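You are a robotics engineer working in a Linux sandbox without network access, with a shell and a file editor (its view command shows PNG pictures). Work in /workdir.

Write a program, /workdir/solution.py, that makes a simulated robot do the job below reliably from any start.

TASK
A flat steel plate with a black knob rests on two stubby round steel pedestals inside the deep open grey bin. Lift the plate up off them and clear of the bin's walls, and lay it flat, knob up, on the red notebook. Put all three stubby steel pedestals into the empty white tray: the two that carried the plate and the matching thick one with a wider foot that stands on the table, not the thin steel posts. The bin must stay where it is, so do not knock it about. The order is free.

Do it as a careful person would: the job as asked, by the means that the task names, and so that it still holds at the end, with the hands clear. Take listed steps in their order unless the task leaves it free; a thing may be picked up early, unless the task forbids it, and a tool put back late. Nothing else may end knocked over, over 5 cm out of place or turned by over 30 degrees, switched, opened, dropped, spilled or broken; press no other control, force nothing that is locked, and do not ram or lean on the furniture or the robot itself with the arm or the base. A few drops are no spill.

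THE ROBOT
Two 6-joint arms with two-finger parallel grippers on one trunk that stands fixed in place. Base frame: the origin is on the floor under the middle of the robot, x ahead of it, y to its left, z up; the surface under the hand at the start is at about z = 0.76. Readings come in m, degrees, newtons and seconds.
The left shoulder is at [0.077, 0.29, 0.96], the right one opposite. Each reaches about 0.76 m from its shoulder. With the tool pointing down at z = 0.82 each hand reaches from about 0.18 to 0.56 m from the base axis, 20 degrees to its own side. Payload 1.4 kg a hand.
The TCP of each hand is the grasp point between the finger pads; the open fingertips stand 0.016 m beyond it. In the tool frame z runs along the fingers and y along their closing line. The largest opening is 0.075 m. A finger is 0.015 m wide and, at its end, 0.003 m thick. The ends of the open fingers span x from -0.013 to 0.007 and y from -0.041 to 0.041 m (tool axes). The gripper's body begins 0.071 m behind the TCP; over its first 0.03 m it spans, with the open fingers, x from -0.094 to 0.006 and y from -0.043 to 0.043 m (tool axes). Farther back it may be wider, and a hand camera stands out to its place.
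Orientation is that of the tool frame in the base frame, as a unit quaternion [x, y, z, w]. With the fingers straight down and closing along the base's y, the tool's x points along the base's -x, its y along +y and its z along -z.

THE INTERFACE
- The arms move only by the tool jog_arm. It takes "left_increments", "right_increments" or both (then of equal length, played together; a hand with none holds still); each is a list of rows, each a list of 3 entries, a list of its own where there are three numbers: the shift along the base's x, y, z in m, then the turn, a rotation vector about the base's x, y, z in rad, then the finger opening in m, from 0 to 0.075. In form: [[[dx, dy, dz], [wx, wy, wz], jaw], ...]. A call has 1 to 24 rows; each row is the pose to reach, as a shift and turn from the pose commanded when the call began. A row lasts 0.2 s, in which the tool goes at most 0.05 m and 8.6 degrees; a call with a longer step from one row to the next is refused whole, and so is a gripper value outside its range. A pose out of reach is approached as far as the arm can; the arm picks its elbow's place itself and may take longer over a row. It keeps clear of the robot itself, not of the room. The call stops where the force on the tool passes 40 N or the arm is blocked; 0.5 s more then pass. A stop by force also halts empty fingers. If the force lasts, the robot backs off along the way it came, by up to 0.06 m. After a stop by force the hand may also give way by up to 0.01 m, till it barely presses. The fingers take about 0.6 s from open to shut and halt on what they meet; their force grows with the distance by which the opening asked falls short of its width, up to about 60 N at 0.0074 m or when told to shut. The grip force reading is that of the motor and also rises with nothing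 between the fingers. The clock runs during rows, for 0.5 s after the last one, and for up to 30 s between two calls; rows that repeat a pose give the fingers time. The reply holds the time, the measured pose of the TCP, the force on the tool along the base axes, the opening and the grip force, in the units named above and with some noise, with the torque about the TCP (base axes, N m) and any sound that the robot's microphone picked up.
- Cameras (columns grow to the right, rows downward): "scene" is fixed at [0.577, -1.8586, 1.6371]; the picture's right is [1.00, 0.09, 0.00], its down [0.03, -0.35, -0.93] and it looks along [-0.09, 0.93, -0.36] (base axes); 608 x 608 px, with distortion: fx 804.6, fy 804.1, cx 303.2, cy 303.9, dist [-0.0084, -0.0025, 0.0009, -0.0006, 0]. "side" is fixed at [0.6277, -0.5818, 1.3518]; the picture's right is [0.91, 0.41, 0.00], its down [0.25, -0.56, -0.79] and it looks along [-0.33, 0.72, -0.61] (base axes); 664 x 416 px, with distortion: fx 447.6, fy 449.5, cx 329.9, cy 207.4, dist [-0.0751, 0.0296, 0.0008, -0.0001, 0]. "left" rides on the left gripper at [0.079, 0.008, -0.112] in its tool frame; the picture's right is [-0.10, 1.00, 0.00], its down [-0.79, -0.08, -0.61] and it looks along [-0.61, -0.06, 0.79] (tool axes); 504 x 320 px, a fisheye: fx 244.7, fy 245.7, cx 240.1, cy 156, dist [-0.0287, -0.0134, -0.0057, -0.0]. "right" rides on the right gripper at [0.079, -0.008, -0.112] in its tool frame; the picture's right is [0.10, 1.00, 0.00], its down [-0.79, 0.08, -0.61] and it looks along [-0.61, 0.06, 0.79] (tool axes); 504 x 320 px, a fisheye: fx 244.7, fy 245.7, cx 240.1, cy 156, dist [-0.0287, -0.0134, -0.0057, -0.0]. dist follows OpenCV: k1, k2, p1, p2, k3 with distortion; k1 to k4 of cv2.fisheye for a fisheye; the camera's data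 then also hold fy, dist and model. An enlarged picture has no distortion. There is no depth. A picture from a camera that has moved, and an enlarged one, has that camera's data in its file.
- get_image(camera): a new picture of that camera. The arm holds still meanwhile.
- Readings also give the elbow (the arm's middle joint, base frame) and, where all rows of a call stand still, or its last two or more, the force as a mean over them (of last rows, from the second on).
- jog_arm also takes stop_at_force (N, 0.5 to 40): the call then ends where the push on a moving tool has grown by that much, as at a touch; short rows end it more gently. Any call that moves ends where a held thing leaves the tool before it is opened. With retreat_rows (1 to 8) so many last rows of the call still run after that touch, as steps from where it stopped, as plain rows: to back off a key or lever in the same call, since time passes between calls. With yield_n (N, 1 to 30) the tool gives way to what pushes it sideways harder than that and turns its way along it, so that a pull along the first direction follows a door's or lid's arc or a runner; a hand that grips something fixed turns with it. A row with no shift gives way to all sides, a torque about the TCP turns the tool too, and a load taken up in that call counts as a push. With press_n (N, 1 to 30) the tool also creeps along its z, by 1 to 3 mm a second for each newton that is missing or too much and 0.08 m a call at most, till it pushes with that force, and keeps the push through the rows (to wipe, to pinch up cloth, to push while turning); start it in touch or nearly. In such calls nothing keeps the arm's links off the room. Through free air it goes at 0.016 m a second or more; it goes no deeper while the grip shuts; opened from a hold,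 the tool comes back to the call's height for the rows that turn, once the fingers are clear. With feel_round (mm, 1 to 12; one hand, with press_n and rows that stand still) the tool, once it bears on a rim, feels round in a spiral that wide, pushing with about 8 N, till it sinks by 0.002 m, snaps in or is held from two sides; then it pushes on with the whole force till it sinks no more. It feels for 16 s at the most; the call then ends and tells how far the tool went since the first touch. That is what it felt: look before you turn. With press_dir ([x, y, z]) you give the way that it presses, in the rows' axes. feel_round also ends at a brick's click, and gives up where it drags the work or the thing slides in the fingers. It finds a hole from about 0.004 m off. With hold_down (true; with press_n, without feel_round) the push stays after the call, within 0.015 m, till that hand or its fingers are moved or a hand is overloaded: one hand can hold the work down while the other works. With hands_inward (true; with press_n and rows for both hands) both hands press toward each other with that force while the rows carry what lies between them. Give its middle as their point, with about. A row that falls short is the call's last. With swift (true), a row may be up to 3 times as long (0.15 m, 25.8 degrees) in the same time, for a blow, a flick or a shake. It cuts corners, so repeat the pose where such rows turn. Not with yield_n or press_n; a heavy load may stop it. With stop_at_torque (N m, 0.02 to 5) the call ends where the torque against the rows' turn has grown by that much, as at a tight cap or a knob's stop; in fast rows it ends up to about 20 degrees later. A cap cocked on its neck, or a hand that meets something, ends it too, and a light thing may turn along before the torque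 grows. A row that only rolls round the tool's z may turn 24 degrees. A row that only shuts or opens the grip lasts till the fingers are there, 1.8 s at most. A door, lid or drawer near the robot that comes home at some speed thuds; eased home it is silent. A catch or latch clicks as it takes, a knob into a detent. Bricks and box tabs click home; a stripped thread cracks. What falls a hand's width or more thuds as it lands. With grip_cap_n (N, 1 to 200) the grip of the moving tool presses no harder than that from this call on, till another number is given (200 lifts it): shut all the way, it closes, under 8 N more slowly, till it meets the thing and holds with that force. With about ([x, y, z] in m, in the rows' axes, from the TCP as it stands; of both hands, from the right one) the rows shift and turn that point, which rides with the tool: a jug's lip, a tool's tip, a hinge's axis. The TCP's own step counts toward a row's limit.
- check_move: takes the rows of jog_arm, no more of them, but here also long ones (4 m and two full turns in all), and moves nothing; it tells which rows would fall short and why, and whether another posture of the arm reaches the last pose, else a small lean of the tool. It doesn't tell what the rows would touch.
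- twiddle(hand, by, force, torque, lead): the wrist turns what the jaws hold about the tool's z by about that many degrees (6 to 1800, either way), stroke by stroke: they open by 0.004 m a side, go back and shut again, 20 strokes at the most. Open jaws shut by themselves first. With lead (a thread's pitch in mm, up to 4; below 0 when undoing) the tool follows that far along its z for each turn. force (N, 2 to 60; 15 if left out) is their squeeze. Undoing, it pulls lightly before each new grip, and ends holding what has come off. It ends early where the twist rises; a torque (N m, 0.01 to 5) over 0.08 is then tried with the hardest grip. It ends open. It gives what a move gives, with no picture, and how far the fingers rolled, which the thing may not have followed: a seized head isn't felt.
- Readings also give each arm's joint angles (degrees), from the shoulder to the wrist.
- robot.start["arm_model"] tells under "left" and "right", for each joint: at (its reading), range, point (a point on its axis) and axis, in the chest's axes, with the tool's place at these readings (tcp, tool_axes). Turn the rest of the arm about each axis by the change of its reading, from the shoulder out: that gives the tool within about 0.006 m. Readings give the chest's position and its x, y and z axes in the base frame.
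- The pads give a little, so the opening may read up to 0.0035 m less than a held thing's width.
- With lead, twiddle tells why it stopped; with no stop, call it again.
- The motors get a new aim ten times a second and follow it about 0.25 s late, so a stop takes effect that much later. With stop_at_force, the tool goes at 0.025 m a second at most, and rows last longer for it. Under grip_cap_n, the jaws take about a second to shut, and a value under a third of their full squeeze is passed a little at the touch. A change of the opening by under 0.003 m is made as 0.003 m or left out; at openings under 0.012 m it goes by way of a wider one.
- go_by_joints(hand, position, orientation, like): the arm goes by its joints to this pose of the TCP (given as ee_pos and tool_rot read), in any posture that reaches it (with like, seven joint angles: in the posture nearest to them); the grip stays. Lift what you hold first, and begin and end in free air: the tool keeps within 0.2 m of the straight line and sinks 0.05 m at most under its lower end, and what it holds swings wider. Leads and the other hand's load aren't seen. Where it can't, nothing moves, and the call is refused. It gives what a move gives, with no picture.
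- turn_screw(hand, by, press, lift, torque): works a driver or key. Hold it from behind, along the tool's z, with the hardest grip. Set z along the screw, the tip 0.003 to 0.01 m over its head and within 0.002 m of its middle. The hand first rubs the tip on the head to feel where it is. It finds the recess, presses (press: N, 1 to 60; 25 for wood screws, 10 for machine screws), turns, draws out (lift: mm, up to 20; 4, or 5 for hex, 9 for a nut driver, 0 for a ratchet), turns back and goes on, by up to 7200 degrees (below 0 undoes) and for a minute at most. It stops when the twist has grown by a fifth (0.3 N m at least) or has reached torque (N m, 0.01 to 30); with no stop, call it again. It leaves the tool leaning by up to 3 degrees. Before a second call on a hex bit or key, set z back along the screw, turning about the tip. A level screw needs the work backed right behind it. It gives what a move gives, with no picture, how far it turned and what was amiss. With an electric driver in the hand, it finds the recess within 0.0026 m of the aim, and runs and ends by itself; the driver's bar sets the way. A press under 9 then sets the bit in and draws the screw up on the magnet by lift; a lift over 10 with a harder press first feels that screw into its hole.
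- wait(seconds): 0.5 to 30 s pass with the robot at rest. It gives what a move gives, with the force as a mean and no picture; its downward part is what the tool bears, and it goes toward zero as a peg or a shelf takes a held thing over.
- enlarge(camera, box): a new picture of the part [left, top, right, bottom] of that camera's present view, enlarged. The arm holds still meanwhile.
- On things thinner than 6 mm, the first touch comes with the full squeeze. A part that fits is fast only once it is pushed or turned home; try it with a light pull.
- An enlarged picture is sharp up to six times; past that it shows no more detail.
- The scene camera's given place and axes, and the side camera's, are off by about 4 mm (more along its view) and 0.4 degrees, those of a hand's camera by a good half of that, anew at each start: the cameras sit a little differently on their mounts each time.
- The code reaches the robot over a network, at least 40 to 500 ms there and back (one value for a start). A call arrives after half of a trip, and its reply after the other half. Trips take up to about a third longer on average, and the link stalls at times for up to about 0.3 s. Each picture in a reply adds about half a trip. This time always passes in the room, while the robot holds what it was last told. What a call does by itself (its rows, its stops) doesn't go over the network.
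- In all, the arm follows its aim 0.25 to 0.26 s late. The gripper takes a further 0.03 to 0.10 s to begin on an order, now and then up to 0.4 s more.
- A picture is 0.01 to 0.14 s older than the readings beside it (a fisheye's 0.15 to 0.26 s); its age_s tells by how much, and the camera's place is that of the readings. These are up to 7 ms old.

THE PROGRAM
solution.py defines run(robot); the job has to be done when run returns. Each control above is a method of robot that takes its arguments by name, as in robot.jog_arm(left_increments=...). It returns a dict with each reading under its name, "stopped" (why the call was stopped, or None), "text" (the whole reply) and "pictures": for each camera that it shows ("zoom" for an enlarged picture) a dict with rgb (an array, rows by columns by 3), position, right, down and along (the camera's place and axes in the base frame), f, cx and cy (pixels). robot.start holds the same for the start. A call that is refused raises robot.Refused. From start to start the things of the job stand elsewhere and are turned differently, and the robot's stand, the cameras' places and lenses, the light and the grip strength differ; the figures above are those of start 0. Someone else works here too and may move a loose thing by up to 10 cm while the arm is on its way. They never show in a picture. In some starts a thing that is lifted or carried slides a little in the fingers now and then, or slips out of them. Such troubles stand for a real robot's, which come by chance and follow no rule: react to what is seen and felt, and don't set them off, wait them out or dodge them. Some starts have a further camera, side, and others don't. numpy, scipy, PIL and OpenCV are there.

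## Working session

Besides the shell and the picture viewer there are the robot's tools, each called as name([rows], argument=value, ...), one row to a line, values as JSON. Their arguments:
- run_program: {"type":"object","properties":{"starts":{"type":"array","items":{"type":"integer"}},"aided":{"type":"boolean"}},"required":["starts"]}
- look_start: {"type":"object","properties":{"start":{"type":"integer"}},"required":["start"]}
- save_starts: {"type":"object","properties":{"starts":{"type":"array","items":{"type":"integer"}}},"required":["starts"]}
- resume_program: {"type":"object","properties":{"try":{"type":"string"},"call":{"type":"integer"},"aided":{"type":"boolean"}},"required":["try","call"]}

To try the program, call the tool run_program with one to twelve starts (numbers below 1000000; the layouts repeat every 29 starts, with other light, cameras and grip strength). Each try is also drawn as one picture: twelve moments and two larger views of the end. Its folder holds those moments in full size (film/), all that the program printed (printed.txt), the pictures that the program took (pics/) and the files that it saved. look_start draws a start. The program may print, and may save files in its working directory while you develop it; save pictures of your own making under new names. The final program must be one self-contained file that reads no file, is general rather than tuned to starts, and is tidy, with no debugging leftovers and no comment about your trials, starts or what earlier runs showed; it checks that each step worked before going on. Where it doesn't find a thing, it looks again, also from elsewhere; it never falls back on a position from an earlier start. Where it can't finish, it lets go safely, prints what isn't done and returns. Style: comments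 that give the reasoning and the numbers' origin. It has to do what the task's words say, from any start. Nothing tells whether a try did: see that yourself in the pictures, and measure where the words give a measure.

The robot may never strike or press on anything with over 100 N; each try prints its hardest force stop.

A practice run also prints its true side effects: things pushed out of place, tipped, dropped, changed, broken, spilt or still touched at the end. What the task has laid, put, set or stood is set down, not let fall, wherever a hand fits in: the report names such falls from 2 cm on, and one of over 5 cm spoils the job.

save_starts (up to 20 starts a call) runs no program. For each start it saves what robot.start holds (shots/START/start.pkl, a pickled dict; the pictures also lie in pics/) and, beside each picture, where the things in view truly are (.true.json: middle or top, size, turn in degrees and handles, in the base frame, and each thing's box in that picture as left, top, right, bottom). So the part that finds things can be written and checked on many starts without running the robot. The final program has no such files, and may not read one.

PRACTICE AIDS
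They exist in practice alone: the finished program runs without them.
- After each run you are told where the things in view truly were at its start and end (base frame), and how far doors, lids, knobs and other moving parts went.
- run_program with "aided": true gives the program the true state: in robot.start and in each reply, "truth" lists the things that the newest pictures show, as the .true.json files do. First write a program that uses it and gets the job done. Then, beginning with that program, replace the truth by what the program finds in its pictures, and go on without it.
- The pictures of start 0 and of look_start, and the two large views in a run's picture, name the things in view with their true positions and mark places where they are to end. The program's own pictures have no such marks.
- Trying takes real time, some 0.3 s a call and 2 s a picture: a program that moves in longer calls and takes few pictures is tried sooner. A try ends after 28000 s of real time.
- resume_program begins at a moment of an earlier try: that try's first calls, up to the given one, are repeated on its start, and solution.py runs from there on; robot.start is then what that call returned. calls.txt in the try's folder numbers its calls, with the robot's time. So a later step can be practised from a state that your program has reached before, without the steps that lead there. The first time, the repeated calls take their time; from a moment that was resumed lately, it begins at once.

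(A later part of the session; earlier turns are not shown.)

```bash
cd /workdir && export OMP_NUM_THREADS=1 OPENBLAS_NUM_THREADS=1 && ls cache runs | head -150 | tr '\n' ' '; echo; cat dev_log.py; cat src/z_dev_drop.py; cat src/z_dev_log.py src/z_dev_run.py
```

```text
cache: 008_start3.pkl 009_start0.pkl 009_start1.pkl 009_start4.pkl 009_start5.pkl 009_start6.pkl 009_start7.pkl 009_start8.pkl 010_start0.pkl 010_start3.pkl 011_start10.pkl 011_start4.pkl 011_start5.pkl 011_start7.pkl 011_start8.pkl 011_start9.pkl 013_start11.pkl 013_start13.pkl 013_start14.pkl 013_start15.pkl 013_start16.pkl 013_start17.pkl 014_start19.pkl 014_start21.pkl 014_start23.pkl  runs: 003_start1 004_start1 004_start18 005_start3 005_start5 006_start12 006_start22 007_start3 008_start3 009_start0 009_start1 009_start2 009_start4 009_start5 009_start6 009_start7 009_start8 010_start0 010_start3 011_start10 011_start4 011_start5 011_start7 011_start8 011_start9 012_start0 013_start11 013_start13 013_start14 013_start15 013_start16 013_start17 014_start15 014_start19 014_start20 014_start21 014_start23 014_start24 015_start25 015_start26 015_start27 015_start28 016_start28 017_start19 017_start28 017_start7 018_start19 018_start2 018_start7 019_start19 019_start4 019_start7 020_start11 020_start19 020_start7 021_start13 021_start21 021_start7 022_start100 022_start101 022_start102 022_start103 022_start104 022_start105 022_start106 022_start107 022_start108 022_start109 023_start100 023_start102 023_start109 
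import pickle,cv2,numpy as np,glob
def load(d):
    L=pickle.load(open(d+'/log.pkl','rb'))
    for _,_,o in L:
        for p in o.get('pictures',{}).values(): p['rgb']=cv2.imdecode(p.pop('png'),1)
    return L
def source(parts='abcdefg'):
    return ''.join(open(f).read() for f in sorted(glob.glob('src/*.py')) if f[4] in parts)

def inject():
    """practice only: let go of the load on the way, to exercise the recovery"""
    play, deliver = Arm.play, Job.deliver
    st = dict(n=0, left=-1, rng=None)
    def deliver2(self, arm, router, start, place):
        if st["rng"] is None:
            st["rng"] = np.random.default_rng(int(self.robot.start["pictures"]["left"]["rgb"].sum()))
        plate = len(router.load) > 100
        st["left"] = -1
        if st["n"] < DROPS and st["rng"].random() < (P_PLATE if plate else P_PED):
            st["left"] = int(st["rng"].integers(2, 13 if self.scene.in_bin(start) else 7))
        try:
            return deliver(self, arm, router, start, place)
        finally:
            st["left"] = -1
    def play2(self, *a, **k):
        play(self, *a, **k)
        st["left"] -= 1
        if st["left"] == 0 and self.holds():
            st["n"] += 1
            print("INJECTED drop at", self.pose().round(3))
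            self.set_jaw(0.036); self.set_jaw(0)
            raise Trouble("dropped on purpose")
    Arm.play, Job.deliver = play2, deliver2
DROPS, P_PLATE, P_PED = 2, 0.55, 0.5
inject()


# ---- development only
import pickle, time
class Logged:
    def __init__(self, robot):
        self._r = robot; self.start = robot.start; self.Refused = robot.Refused
        self.log = [("start", {}, robot.start)]; self.now = 0
    def __getattr__(self, name):
        f = getattr(self._r, name)
        def call(**kw):
            o = f(**kw); self.log.append((name, kw, o)); self.now = o.get("time_s", self.now); return o
        return call
    def save(self):
        for _, _, o in self.log:
            o.pop("text", None)
            for p in o.get("pictures", {}).values():
                p["png"] = cv2.imencode(".png", p.pop("rgb"))[1]
        pickle.dump(self.log, open("log.pkl", "wb"))

def run(robot):
    np.set_printoptions(suppress=True, linewidth=200)
    robot = Logged(robot)
    import builtins
    notes = open("notes.txt", "w")
    def say(*a, **k):
        builtins.print(*a, file=notes, flush=True, **k)
        if not str(a[0]).startswith((" ", "offset")) and "CARRY" not in str(a[0]):
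            builtins.print(*a, **k)
    run.__globals__["print"] = say
    try:
        Job(robot).run()
    finally:
        robot.save()
```

```bash
cd /workdir && cat src/c_arm.py
```

```text
# ----------------------------------------------------------------------------- arms
class Chain:
    """Kinematics of one arm as its motors see it, from the robot's own description."""

    def __init__(self, start, side):
        model = start["arm_model"][side]
        real = np.linalg.norm(model["axis"], axis=1) > 0.5     # one listed joint is a dummy
        chest, origin = np.array(start["chest axes"]).T, np.array(start["chest position"])
        self.rest = np.radians(model["at"])[real]
        self.limits = np.radians(model["range"])[real]
        self.points = np.array(model["point"])[real] @ chest.T + origin
        self.axes = np.array(model["axis"])[real] @ chest.T
        self.axes /= np.linalg.norm(self.axes, axis=1, keepdims=True)
        self.tool = from_rotvec(rotvec(chest @ np.array(model["tool_axes"]).T))
        self.grip = chest @ model["tcp"] + origin + self.tool @ GRIP

    def forward(self, q):
        """Grip point, tool axes and the joints' points, for any array of joint angles."""
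        rotation, shift, joints = np.eye(3), np.zeros(np.shape(q)[:-1] + (3,)), []
        for k, (point, axis) in enumerate(zip(self.points, self.axes)):
            joints.append(apply(rotation, point) + shift)
            rotation = rotation @ turn(axis, q[..., k] - self.rest[k])
            shift = joints[-1] - apply(rotation, point)
        return apply(rotation, self.grip) + shift, rotation @ self.tool, np.stack(joints, -2)

    def inverse(self, grip, axes):
        """Joint angles (elbow up) and the stretch left in the arm, below 0 if out of reach.

        A vertical joint turns a plane with three parallel joints; the last two axes meet in
        that plane, at the wrist.  Points of the plane are complex numbers, outward + i up.
        """
        base, shoulder, elbow, knuckle, fifth, sixth = self.points
        swing, roll, across = self.axes[4], self.axes[5], self.axes[1]
        outward = np.cross(across, UP)
        wrist = sixth + roll * ((fifth - sixth) @ roll)

        def planar(point):
            return (point - base) @ outward + 1j * point[..., 2]

        def angle(a, b, axis):
            return np.arctan2(np.cross(a, b) @ axis, (a * b).sum(-1) - (a @ axis) * (b @ axis))

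        goal = grip + apply(axes, self.tool.T @ (wrist - self.grip))
        azimuth = angle(outward, goal - base, UP)
        back = turn(UP, -azimuth)
        rest = back @ axes @ self.tool.T                       # what joints 2 to 6 must turn
        pointing, upright = apply(rest, roll), np.cross(swing, across)
        upright *= np.sign(upright @ roll)
        q5 = (np.arcsin(np.clip(pointing @ across, -1, 1)) - np.arcsin(roll @ across)) \
            * np.sign(np.cross(swing, upright) @ across)
        pitch = angle(upright, pointing, across)
        q6 = angle(swing, apply(turn(swing, -q5) @ turn(across, -pitch) @ rest, swing), roll)
        upper, fore = planar(elbow) - planar(shoulder), planar(knuckle) - planar(elbow)
        span = (planar(apply(back, goal - base) + base) - planar(shoulder)
                - (planar(wrist) - planar(knuckle)) * np.exp(-1j * pitch))
        cosine = (abs(span) ** 2 + abs(upper) ** 2 - abs(fore) ** 2) / (2 * abs(span * upper))
        upper_now = abs(upper) * np.exp(1j * (np.angle(span) + np.arccos(np.clip(cosine, -1, 1))))
        q2, q23 = np.angle(upper / upper_now), np.angle(fore / (span - upper_now))
        change = np.stack([azimuth * self.axes[0, 2], q2, q23 - q2, pitch - q23, q5, q6], -1)
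        return self.rest + change, abs(upper) + abs(fore) - abs(span)


def hand_shape(jaw):
    """Balls (x, y, z, radius) that outline the hand, in tool axes from the grip point.

    Taken from pictures of the hand: a finger is a triangle that widens to x = -0.094 and
    thickens to 24 mm; behind it come the rail, the round motor and the camera's stalk.
    """
    balls = []
    for z in np.linspace(0.016, -0.064, 11):
        front = -np.interp(-z, [-0.016, 0.008, 0.028, 0.04, 0.048], [0.01, 0.026, 0.045, 0.064, 0.094])
        thick = np.interp(-z, [-0.016, 0.012, 0.05], [0.003, 0.007, 0.024])
        for x in np.linspace(front, 0.007, 2 + int((0.007 - front) / 0.014)):
            balls += [(x, side * (jaw / 2 + y), z, 0) for side in (-1, 1) for y in (0, thick)]
    rail = grid(np.linspace(-0.085, -0.003, 7), spread(0.033, 0.014))
    balls += [(x, y, -0.08, 0.011) for x, y in rail if abs(y) > 0.03 or abs(x + 0.044) > 0.04]
    balls += [(-0.044, 0, z, 0.031) for z in np.linspace(-0.1, -0.2, 6)]
    balls += [(x, 0, -0.122, 0.01) for x in np.linspace(-0.01, 0.07, 9)]
    balls += [(0.086, y, -0.121, 0.016) for y in (-0.01, 0.01)]
    return np.array(balls) - np.r_[GRIP, 0]


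class Arm:
    """One arm with its camera, calibrated against the bench's holes as it works.

    The true hand is up to 8 degrees and 2 cm from where it is read.  Offsets of the six
    joints, a small motion of the base and a small turn of the camera explain that to about
    a millimetre; these 15 numbers are fitted anew after every picture.
    """

    # Expected sizes of the 15 errors: joints (largest in the wrist), base turn, base shift
    # (which also takes up where the grid of holes begins), camera turn.
    ERROR_SIZES = np.r_[[0.015] * 3, 0.05, 0.04, 0.06, [0.015] * 3, 0.025, 0.025, 0.012, [0.004] * 3]
    PIVOT = np.array([0.4, 0.0, TABLE])
    # How far each joint's reading stays behind its command in slow moves.
    FRICTION = np.array([0.003, 0.014, 0.007, 0.005, 0.005, 0.005])

    def __init__(self, robot, side):
        self.robot, self.side = robot, side
        self.chain = Chain(robot.start, side)
        # It waits beside its shoulder, clear of the other arm's work, and watches from there.
        outward = 1 if side == "left" else -1
        self.parking = np.array([0.26, 0.45 * outward, FREE_AIR + 0.03, -0.7 * outward, 0.5, 0])
        self.errors = np.zeros(15)
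        self.sightings = []                 # (joint angles, true place and axes of the camera)
        self.cells_known = False
        self.reply = robot.start
        self.command = self.joints()        # the joint angles last asked for
        self.bias = 0                       # what is added to them against friction and sag
        self.jaw = JAW_WIDE
        grip, axes, _ = self.chain.forward(self.command)
        self.view = View(robot.start["pictures"][side])
        self.given_mount = (self.view.place - grip) @ axes     # the camera in tool axes
        self.mount_axes = axes.T @ self.view.axes
        self.mount = self.given_mount

    # ---- readings and calibration
    def width(self):
        return self.reply[self.side + "_gripper_width"]

    def holds(self):
        return self.jaw == 0 and self.width() > 0.01

    def joints(self):
        axes = Rot.from_quat(self.reply[self.side + "_tool_rot"]).as_matrix()
        return self.chain.inverse(self.reply[self.side + "_ee_pos"] + axes @ GRIP, axes)[0]

    def true_tool(self, q, errors=None):
        errors = self.errors if errors is None else errors
        grip, axes, _ = self.chain.forward(q + errors[:6])
        base = from_rotvec(errors[6:9])
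        return apply(base, grip - self.PIVOT) + self.PIVOT + errors[9:12], base @ axes

    def pose(self):
        """Where the hand truly is."""
        grip, axes = self.true_tool(self.joints())
        heading = np.arctan2(-axes[0, 1], axes[1, 1])
        return np.r_[grip, heading, np.arctan2(-axes[2, 0], -axes[2, 2]), np.arcsin(axes[2, 1])]

    def solve(self, poses):
        """Joint readings for true poses, and what is left of the reach and the joints' ranges."""
        back = from_rotvec(-self.errors[6:9])
        grip = apply(back, poses[..., :3] - self.errors[9:12] - self.PIVOT) + self.PIVOT
        q, stretch = self.chain.inverse(grip, back @ tool_axes(poses))
        q = q - self.errors[:6]
        play = np.minimum(q - self.chain.limits[:, 0], self.chain.limits[:, 1] - q).min(-1)
        # The readings must be within reach as well as the truth; 0.2 m is the hand's length.
        stretch = np.minimum(stretch, self.chain.inverse(*self.chain.forward(q)[:2])[1])
        return q, np.minimum(stretch, 0.2 * play)

    def misfit(self, errors):
        """How far the tool is from where each picture puts it: shift and turn."""
        q, places, axes = (np.array(column) for column in zip(*self.sightings))
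        seen = axes @ self.mount_axes.T
        grip, tool = self.true_tool(q, errors)
        return np.c_[grip - (places - seen @ self.mount),
                     rotvec(tool @ from_rotvec(errors[12:]) @ seen.swapaxes(1, 2))]

    def calibrate(self):
        # A picture gives the pose to about 1 mm and 0.003 rad.  The hand moves on from its
        # newest one, so that counts most.
        weights = np.outer([1] * (len(self.sightings) - 1) + [3],
                           [self.cells_known / 0.001] * 2 + [1 / 0.001] + [1 / 0.003] * 3)

        def residuals(errors):
            return np.r_[(weights * self.misfit(errors)).ravel(), errors / self.ERROR_SIZES]

        self.errors = least_squares(residuals, self.errors, x_scale=self.ERROR_SIZES).x

    def count_cells(self):
        """Put the first pictures in the right cells of the grid, which holes alone can't tell.

        Their heights and orientations calibrate the arm well enough for that.
        """
        self.calibrate()
        gaps = self.misfit(self.errors)[:, :2] / PITCH
        common = np.angle(np.exp(2j * np.pi * gaps).sum(0)) / (2 * np.pi)
        print("   cells", (gaps - common).round(2).tolist())  # DEV
        for (_, place, _), cells in zip(self.sightings, np.round(gaps - common)):
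            place[:2] += PITCH * cells                         # in place, so that the views follow
        self.cells_known = True
        self.calibrate()

    def renumber(self, offset):
        """Move this arm's world, with its views, by whole cells."""
        self.errors[9:11] += offset
        for _, place, _ in self.sightings:
            place[:2] += offset

    def fit_mount(self, views):
        """Find the camera's true place on the hand from the outlines of the wide open fingers.

        It is up to 7 mm from the given one, which would shift every grasp by as much.
        """
        outline, outward = [], []
        for side in (-1, 1):
            for z in np.linspace(0.012, -0.046, 16):           # the outer edge of the back
                thick = np.interp(-z, [-0.012, 0.012, 0.046], [0.0023, 0.0062, 0.0204])
                outline.append((0.007, side * (JAW_WIDE / 2 + thick), z))
                outward.append((0, side, 0.3))
            for z, x, y in np.linspace((0.012, -0.011, 0.0006), (-0.026, -0.043, 0.002), 12):
                outline.append((x, side * (JAW_WIDE / 2 + y), z))      # the inner sloping edge
                outward.append((0, -side, 0))
        outline, outward = np.array(outline) - GRIP, 0.0007 * np.array(outward)
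        mount = self.given_mount
        for step in (0.001, 0.00025):
            mounts = mount + grid(*[spread(9 * step, step)] * 3)
            score = 0
            for view in filter(lambda view: view.fisheye, views):
                grey = cv2.GaussianBlur(view.grey, (0, 0), 1)
                outer, inner = (view.sample(grey, view.project(
                    (edge - mounts[:, None]) @ self.mount_axes @ view.axes.T + view.place))
                    for edge in (outline + outward, outline - outward))
                score = score + np.tanh((outer - inner) / 0.6).mean(1)     # fingers are dark
            mount = mounts[score.argmax()]
        self.mount = mount

    def look(self, target=None):
        """Take a picture, find its true pose and improve the calibration with it.

        Gives that view and, of a target, also an enlarged one.
        """
        picture = self.robot.get_image(camera=self.side)["pictures"][self.side]
        view = View(picture)
        read_axes = view.axes
        tool = view.axes @ self.mount_axes.T
        q = self.chain.inverse(view.place - tool @ self.given_mount, tool)[0]
        grip, axes = self.true_tool(q)
        view.place, view.axes = self.camera(grip, axes)
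        self.mask_hand(view, grip, axes)
        # The orientation is up to 10 degrees off at first, and better known with each picture.
        doubt = (0.18, 0.07, 0.04, 0.01)[min(len(self.sightings), 3)]
        if view.lock(doubt):
            self.sightings.append((q, view.place, view.axes))
            print(f"   [{self.side} lock {len(view.holes)}]", (-1e3 * self.misfit(self.errors)[-1]).round(1))  # DEV
            self.calibrate()
        self.view = view
        if target is None:
            return [view]
        # 200 pixels span the tray or the bin's floor, and come back over twice as sharp.
        middle = np.clip(view.project(target[None])[0], 100, np.subtract(view.grey.shape[::-1], 101))
        part = [int(middle[k] + side) for side in (-100, 100) for k in (0, 1)]
        close = View(self.robot.enlarge(camera=self.side, box=part)["pictures"]["zoom"])
        close.place, close.axes = view.place, view.axes @ read_axes.T @ close.axes
        close.take_mask(view)
        return [view, close]

    def camera(self, grip, axes):
        """Place and axes of the camera for a true pose of the tool."""
        axes = axes @ from_rotvec(self.errors[12:])
        return grip + axes @ self.mount, axes @ self.mount_axes

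    def view_from(self, pose):
        """The last view as if taken in another pose, to tell what would show from there."""
        view = copy.copy(self.view)
        view.place, view.axes = self.camera(pose[:3], tool_axes(pose))
        return view

    def mask_hand(self, view, grip, axes):
        """Mark the parts of the picture that the fingers and their rail hide."""
        balls = hand_shape(self.width())
        fingers = balls[balls[:, 3] == 0, :3]
        rail = grid([-0.094, 0.006], spread(0.045, 0.015), [-0.06, -0.09]) - GRIP
        for part in (fingers[fingers[:, 1] > 0], fingers[fingers[:, 1] < 0], rail):
            pixels = view.project(grip + part @ axes.T).astype(np.int32)
            cv2.fillConvexPoly(view.clear, cv2.convexHull(pixels[pixels[:, 0] > -999]), 0)
        view.clear = cv2.erode(view.clear, np.ones((9, 9)), borderValue=0)

    # ---- motion
    def play(self, angles, step=0.02, rest=1):
        """Command a list of joint angles, in rows of at most `step` metres and 0.1 rad."""
        rows = [self.command]
        for q in np.clip(angles, *(self.chain.limits + (0.02, -0.02)).T):      # a degree to spare
            grips, axes, _ = self.chain.forward(np.array([rows[-1], q]))
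            length = max(np.linalg.norm(grips[1] - grips[0]) / step,
                         np.linalg.norm(rotvec(axes[1] @ axes[0].T)) / 0.1)
            rows += list(np.linspace(rows[-1], q, int(length + 0.95) + 1)[1:]) or [q]
        rows = rows[1:] + [rows[-1]] * rest                    # the arm trails by over a row
        for first in range(0, len(rows), 24):
            batch = np.array([self.command] + rows[first:first + 24])
            grips, axes, _ = self.chain.forward(batch)
            tcp = grips - axes @ GRIP
            increments = [[(p - tcp[0]).tolist(), rotvec(a @ axes[0].T).tolist(), self.jaw]
                          for p, a in zip(tcp[1:], axes[1:])]
            self.reply = self.robot.jog_arm(**{self.side + "_increments": increments})
            # Either ends the call early, and the next one counts from where the arm is then.
            if self.reply["stopped"] or "out of reach" in self.reply["text"]:
                self.command, self.bias = self.joints(), 0
                raise Trouble(f"the {self.side} arm {self.reply['stopped'] or 'fell short of a pose'}")
            self.command = batch[-1]

    def follow(self, poses, step=0.02, rest=1):
        """Go through true poses on straight lines, and make sure of having got there."""
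        self.play(self.solve(densify(np.array(poses), step)[1:])[0] + self.bias, step, rest)
        # Friction and a load leave it up to 2 cm off; twice that, and it has met something.
        if np.linalg.norm(self.pose()[:3] - poses[-1][:3]) > 0.04:
            raise Trouble(f"the {self.side} arm is held back")

    def make_up(self, pose):
        """Friction and sag leave the hand short of a pose: add what is missing from now on."""
        goal = self.solve(pose)[0]
        self.bias = self.command + 0.8 * (goal - self.joints()) - goal
        return goal

    def settle(self, pose, tolerance=0.001):
        for _ in range(4):
            if np.linalg.norm(self.pose()[:3] - pose[:3]) < tolerance:
                break
            self.play([self.make_up(pose) + self.bias], rest=0)

    def creep(self, poses):
        """Follow a narrow way, making up for the errors after every second pose."""
        for first in range(0, len(poses) - 1, 2):
            self.follow(poses[first:first + 3], 0.011, rest=0)
            print("      creep", (1e3 * (self.pose() - poses[first:first + 3][-1])).round(1), self.width())  # DEV
            self.make_up(poses[first:first + 3][-1])

    def rise(self, poses):
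        """Creep up from a standstill.

        The joints have to turn back for that.  Left to break loose one by one, they would
        draw the hand a centimetre aside; so each gets its friction's worth at once.
        """
        q = self.solve(poses[:2])[0]
        self.bias = self.FRICTION * np.tanh((q[-1] - q[0]) / 0.004)
        self.creep(poses)

    def fly(self, *poses):
        """A quick move through free air."""
        self.bias = 0
        self.follow([self.pose(), *poses], 0.03, rest=2)

    def set_jaw(self, opening):
        self.jaw = opening
        self.play([self.command], rest=2)


def densify(poses, step, turn_step=0.1):
    """Poses along a polyline, no more than a step apart in place and in angle."""
    change = np.diff(poses, axis=0)
    lengths = np.maximum(np.linalg.norm(change[:, :3], axis=1) / step,
                         np.linalg.norm(change[:, 3:], axis=1) / turn_step)
    along = np.r_[0, np.cumsum(lengths + 1e-9)]
    marks = np.linspace(0, along[-1], int(along[-1]) + 2)
    return np.stack([np.interp(marks, along, column) for column in poses.T], -1)
```

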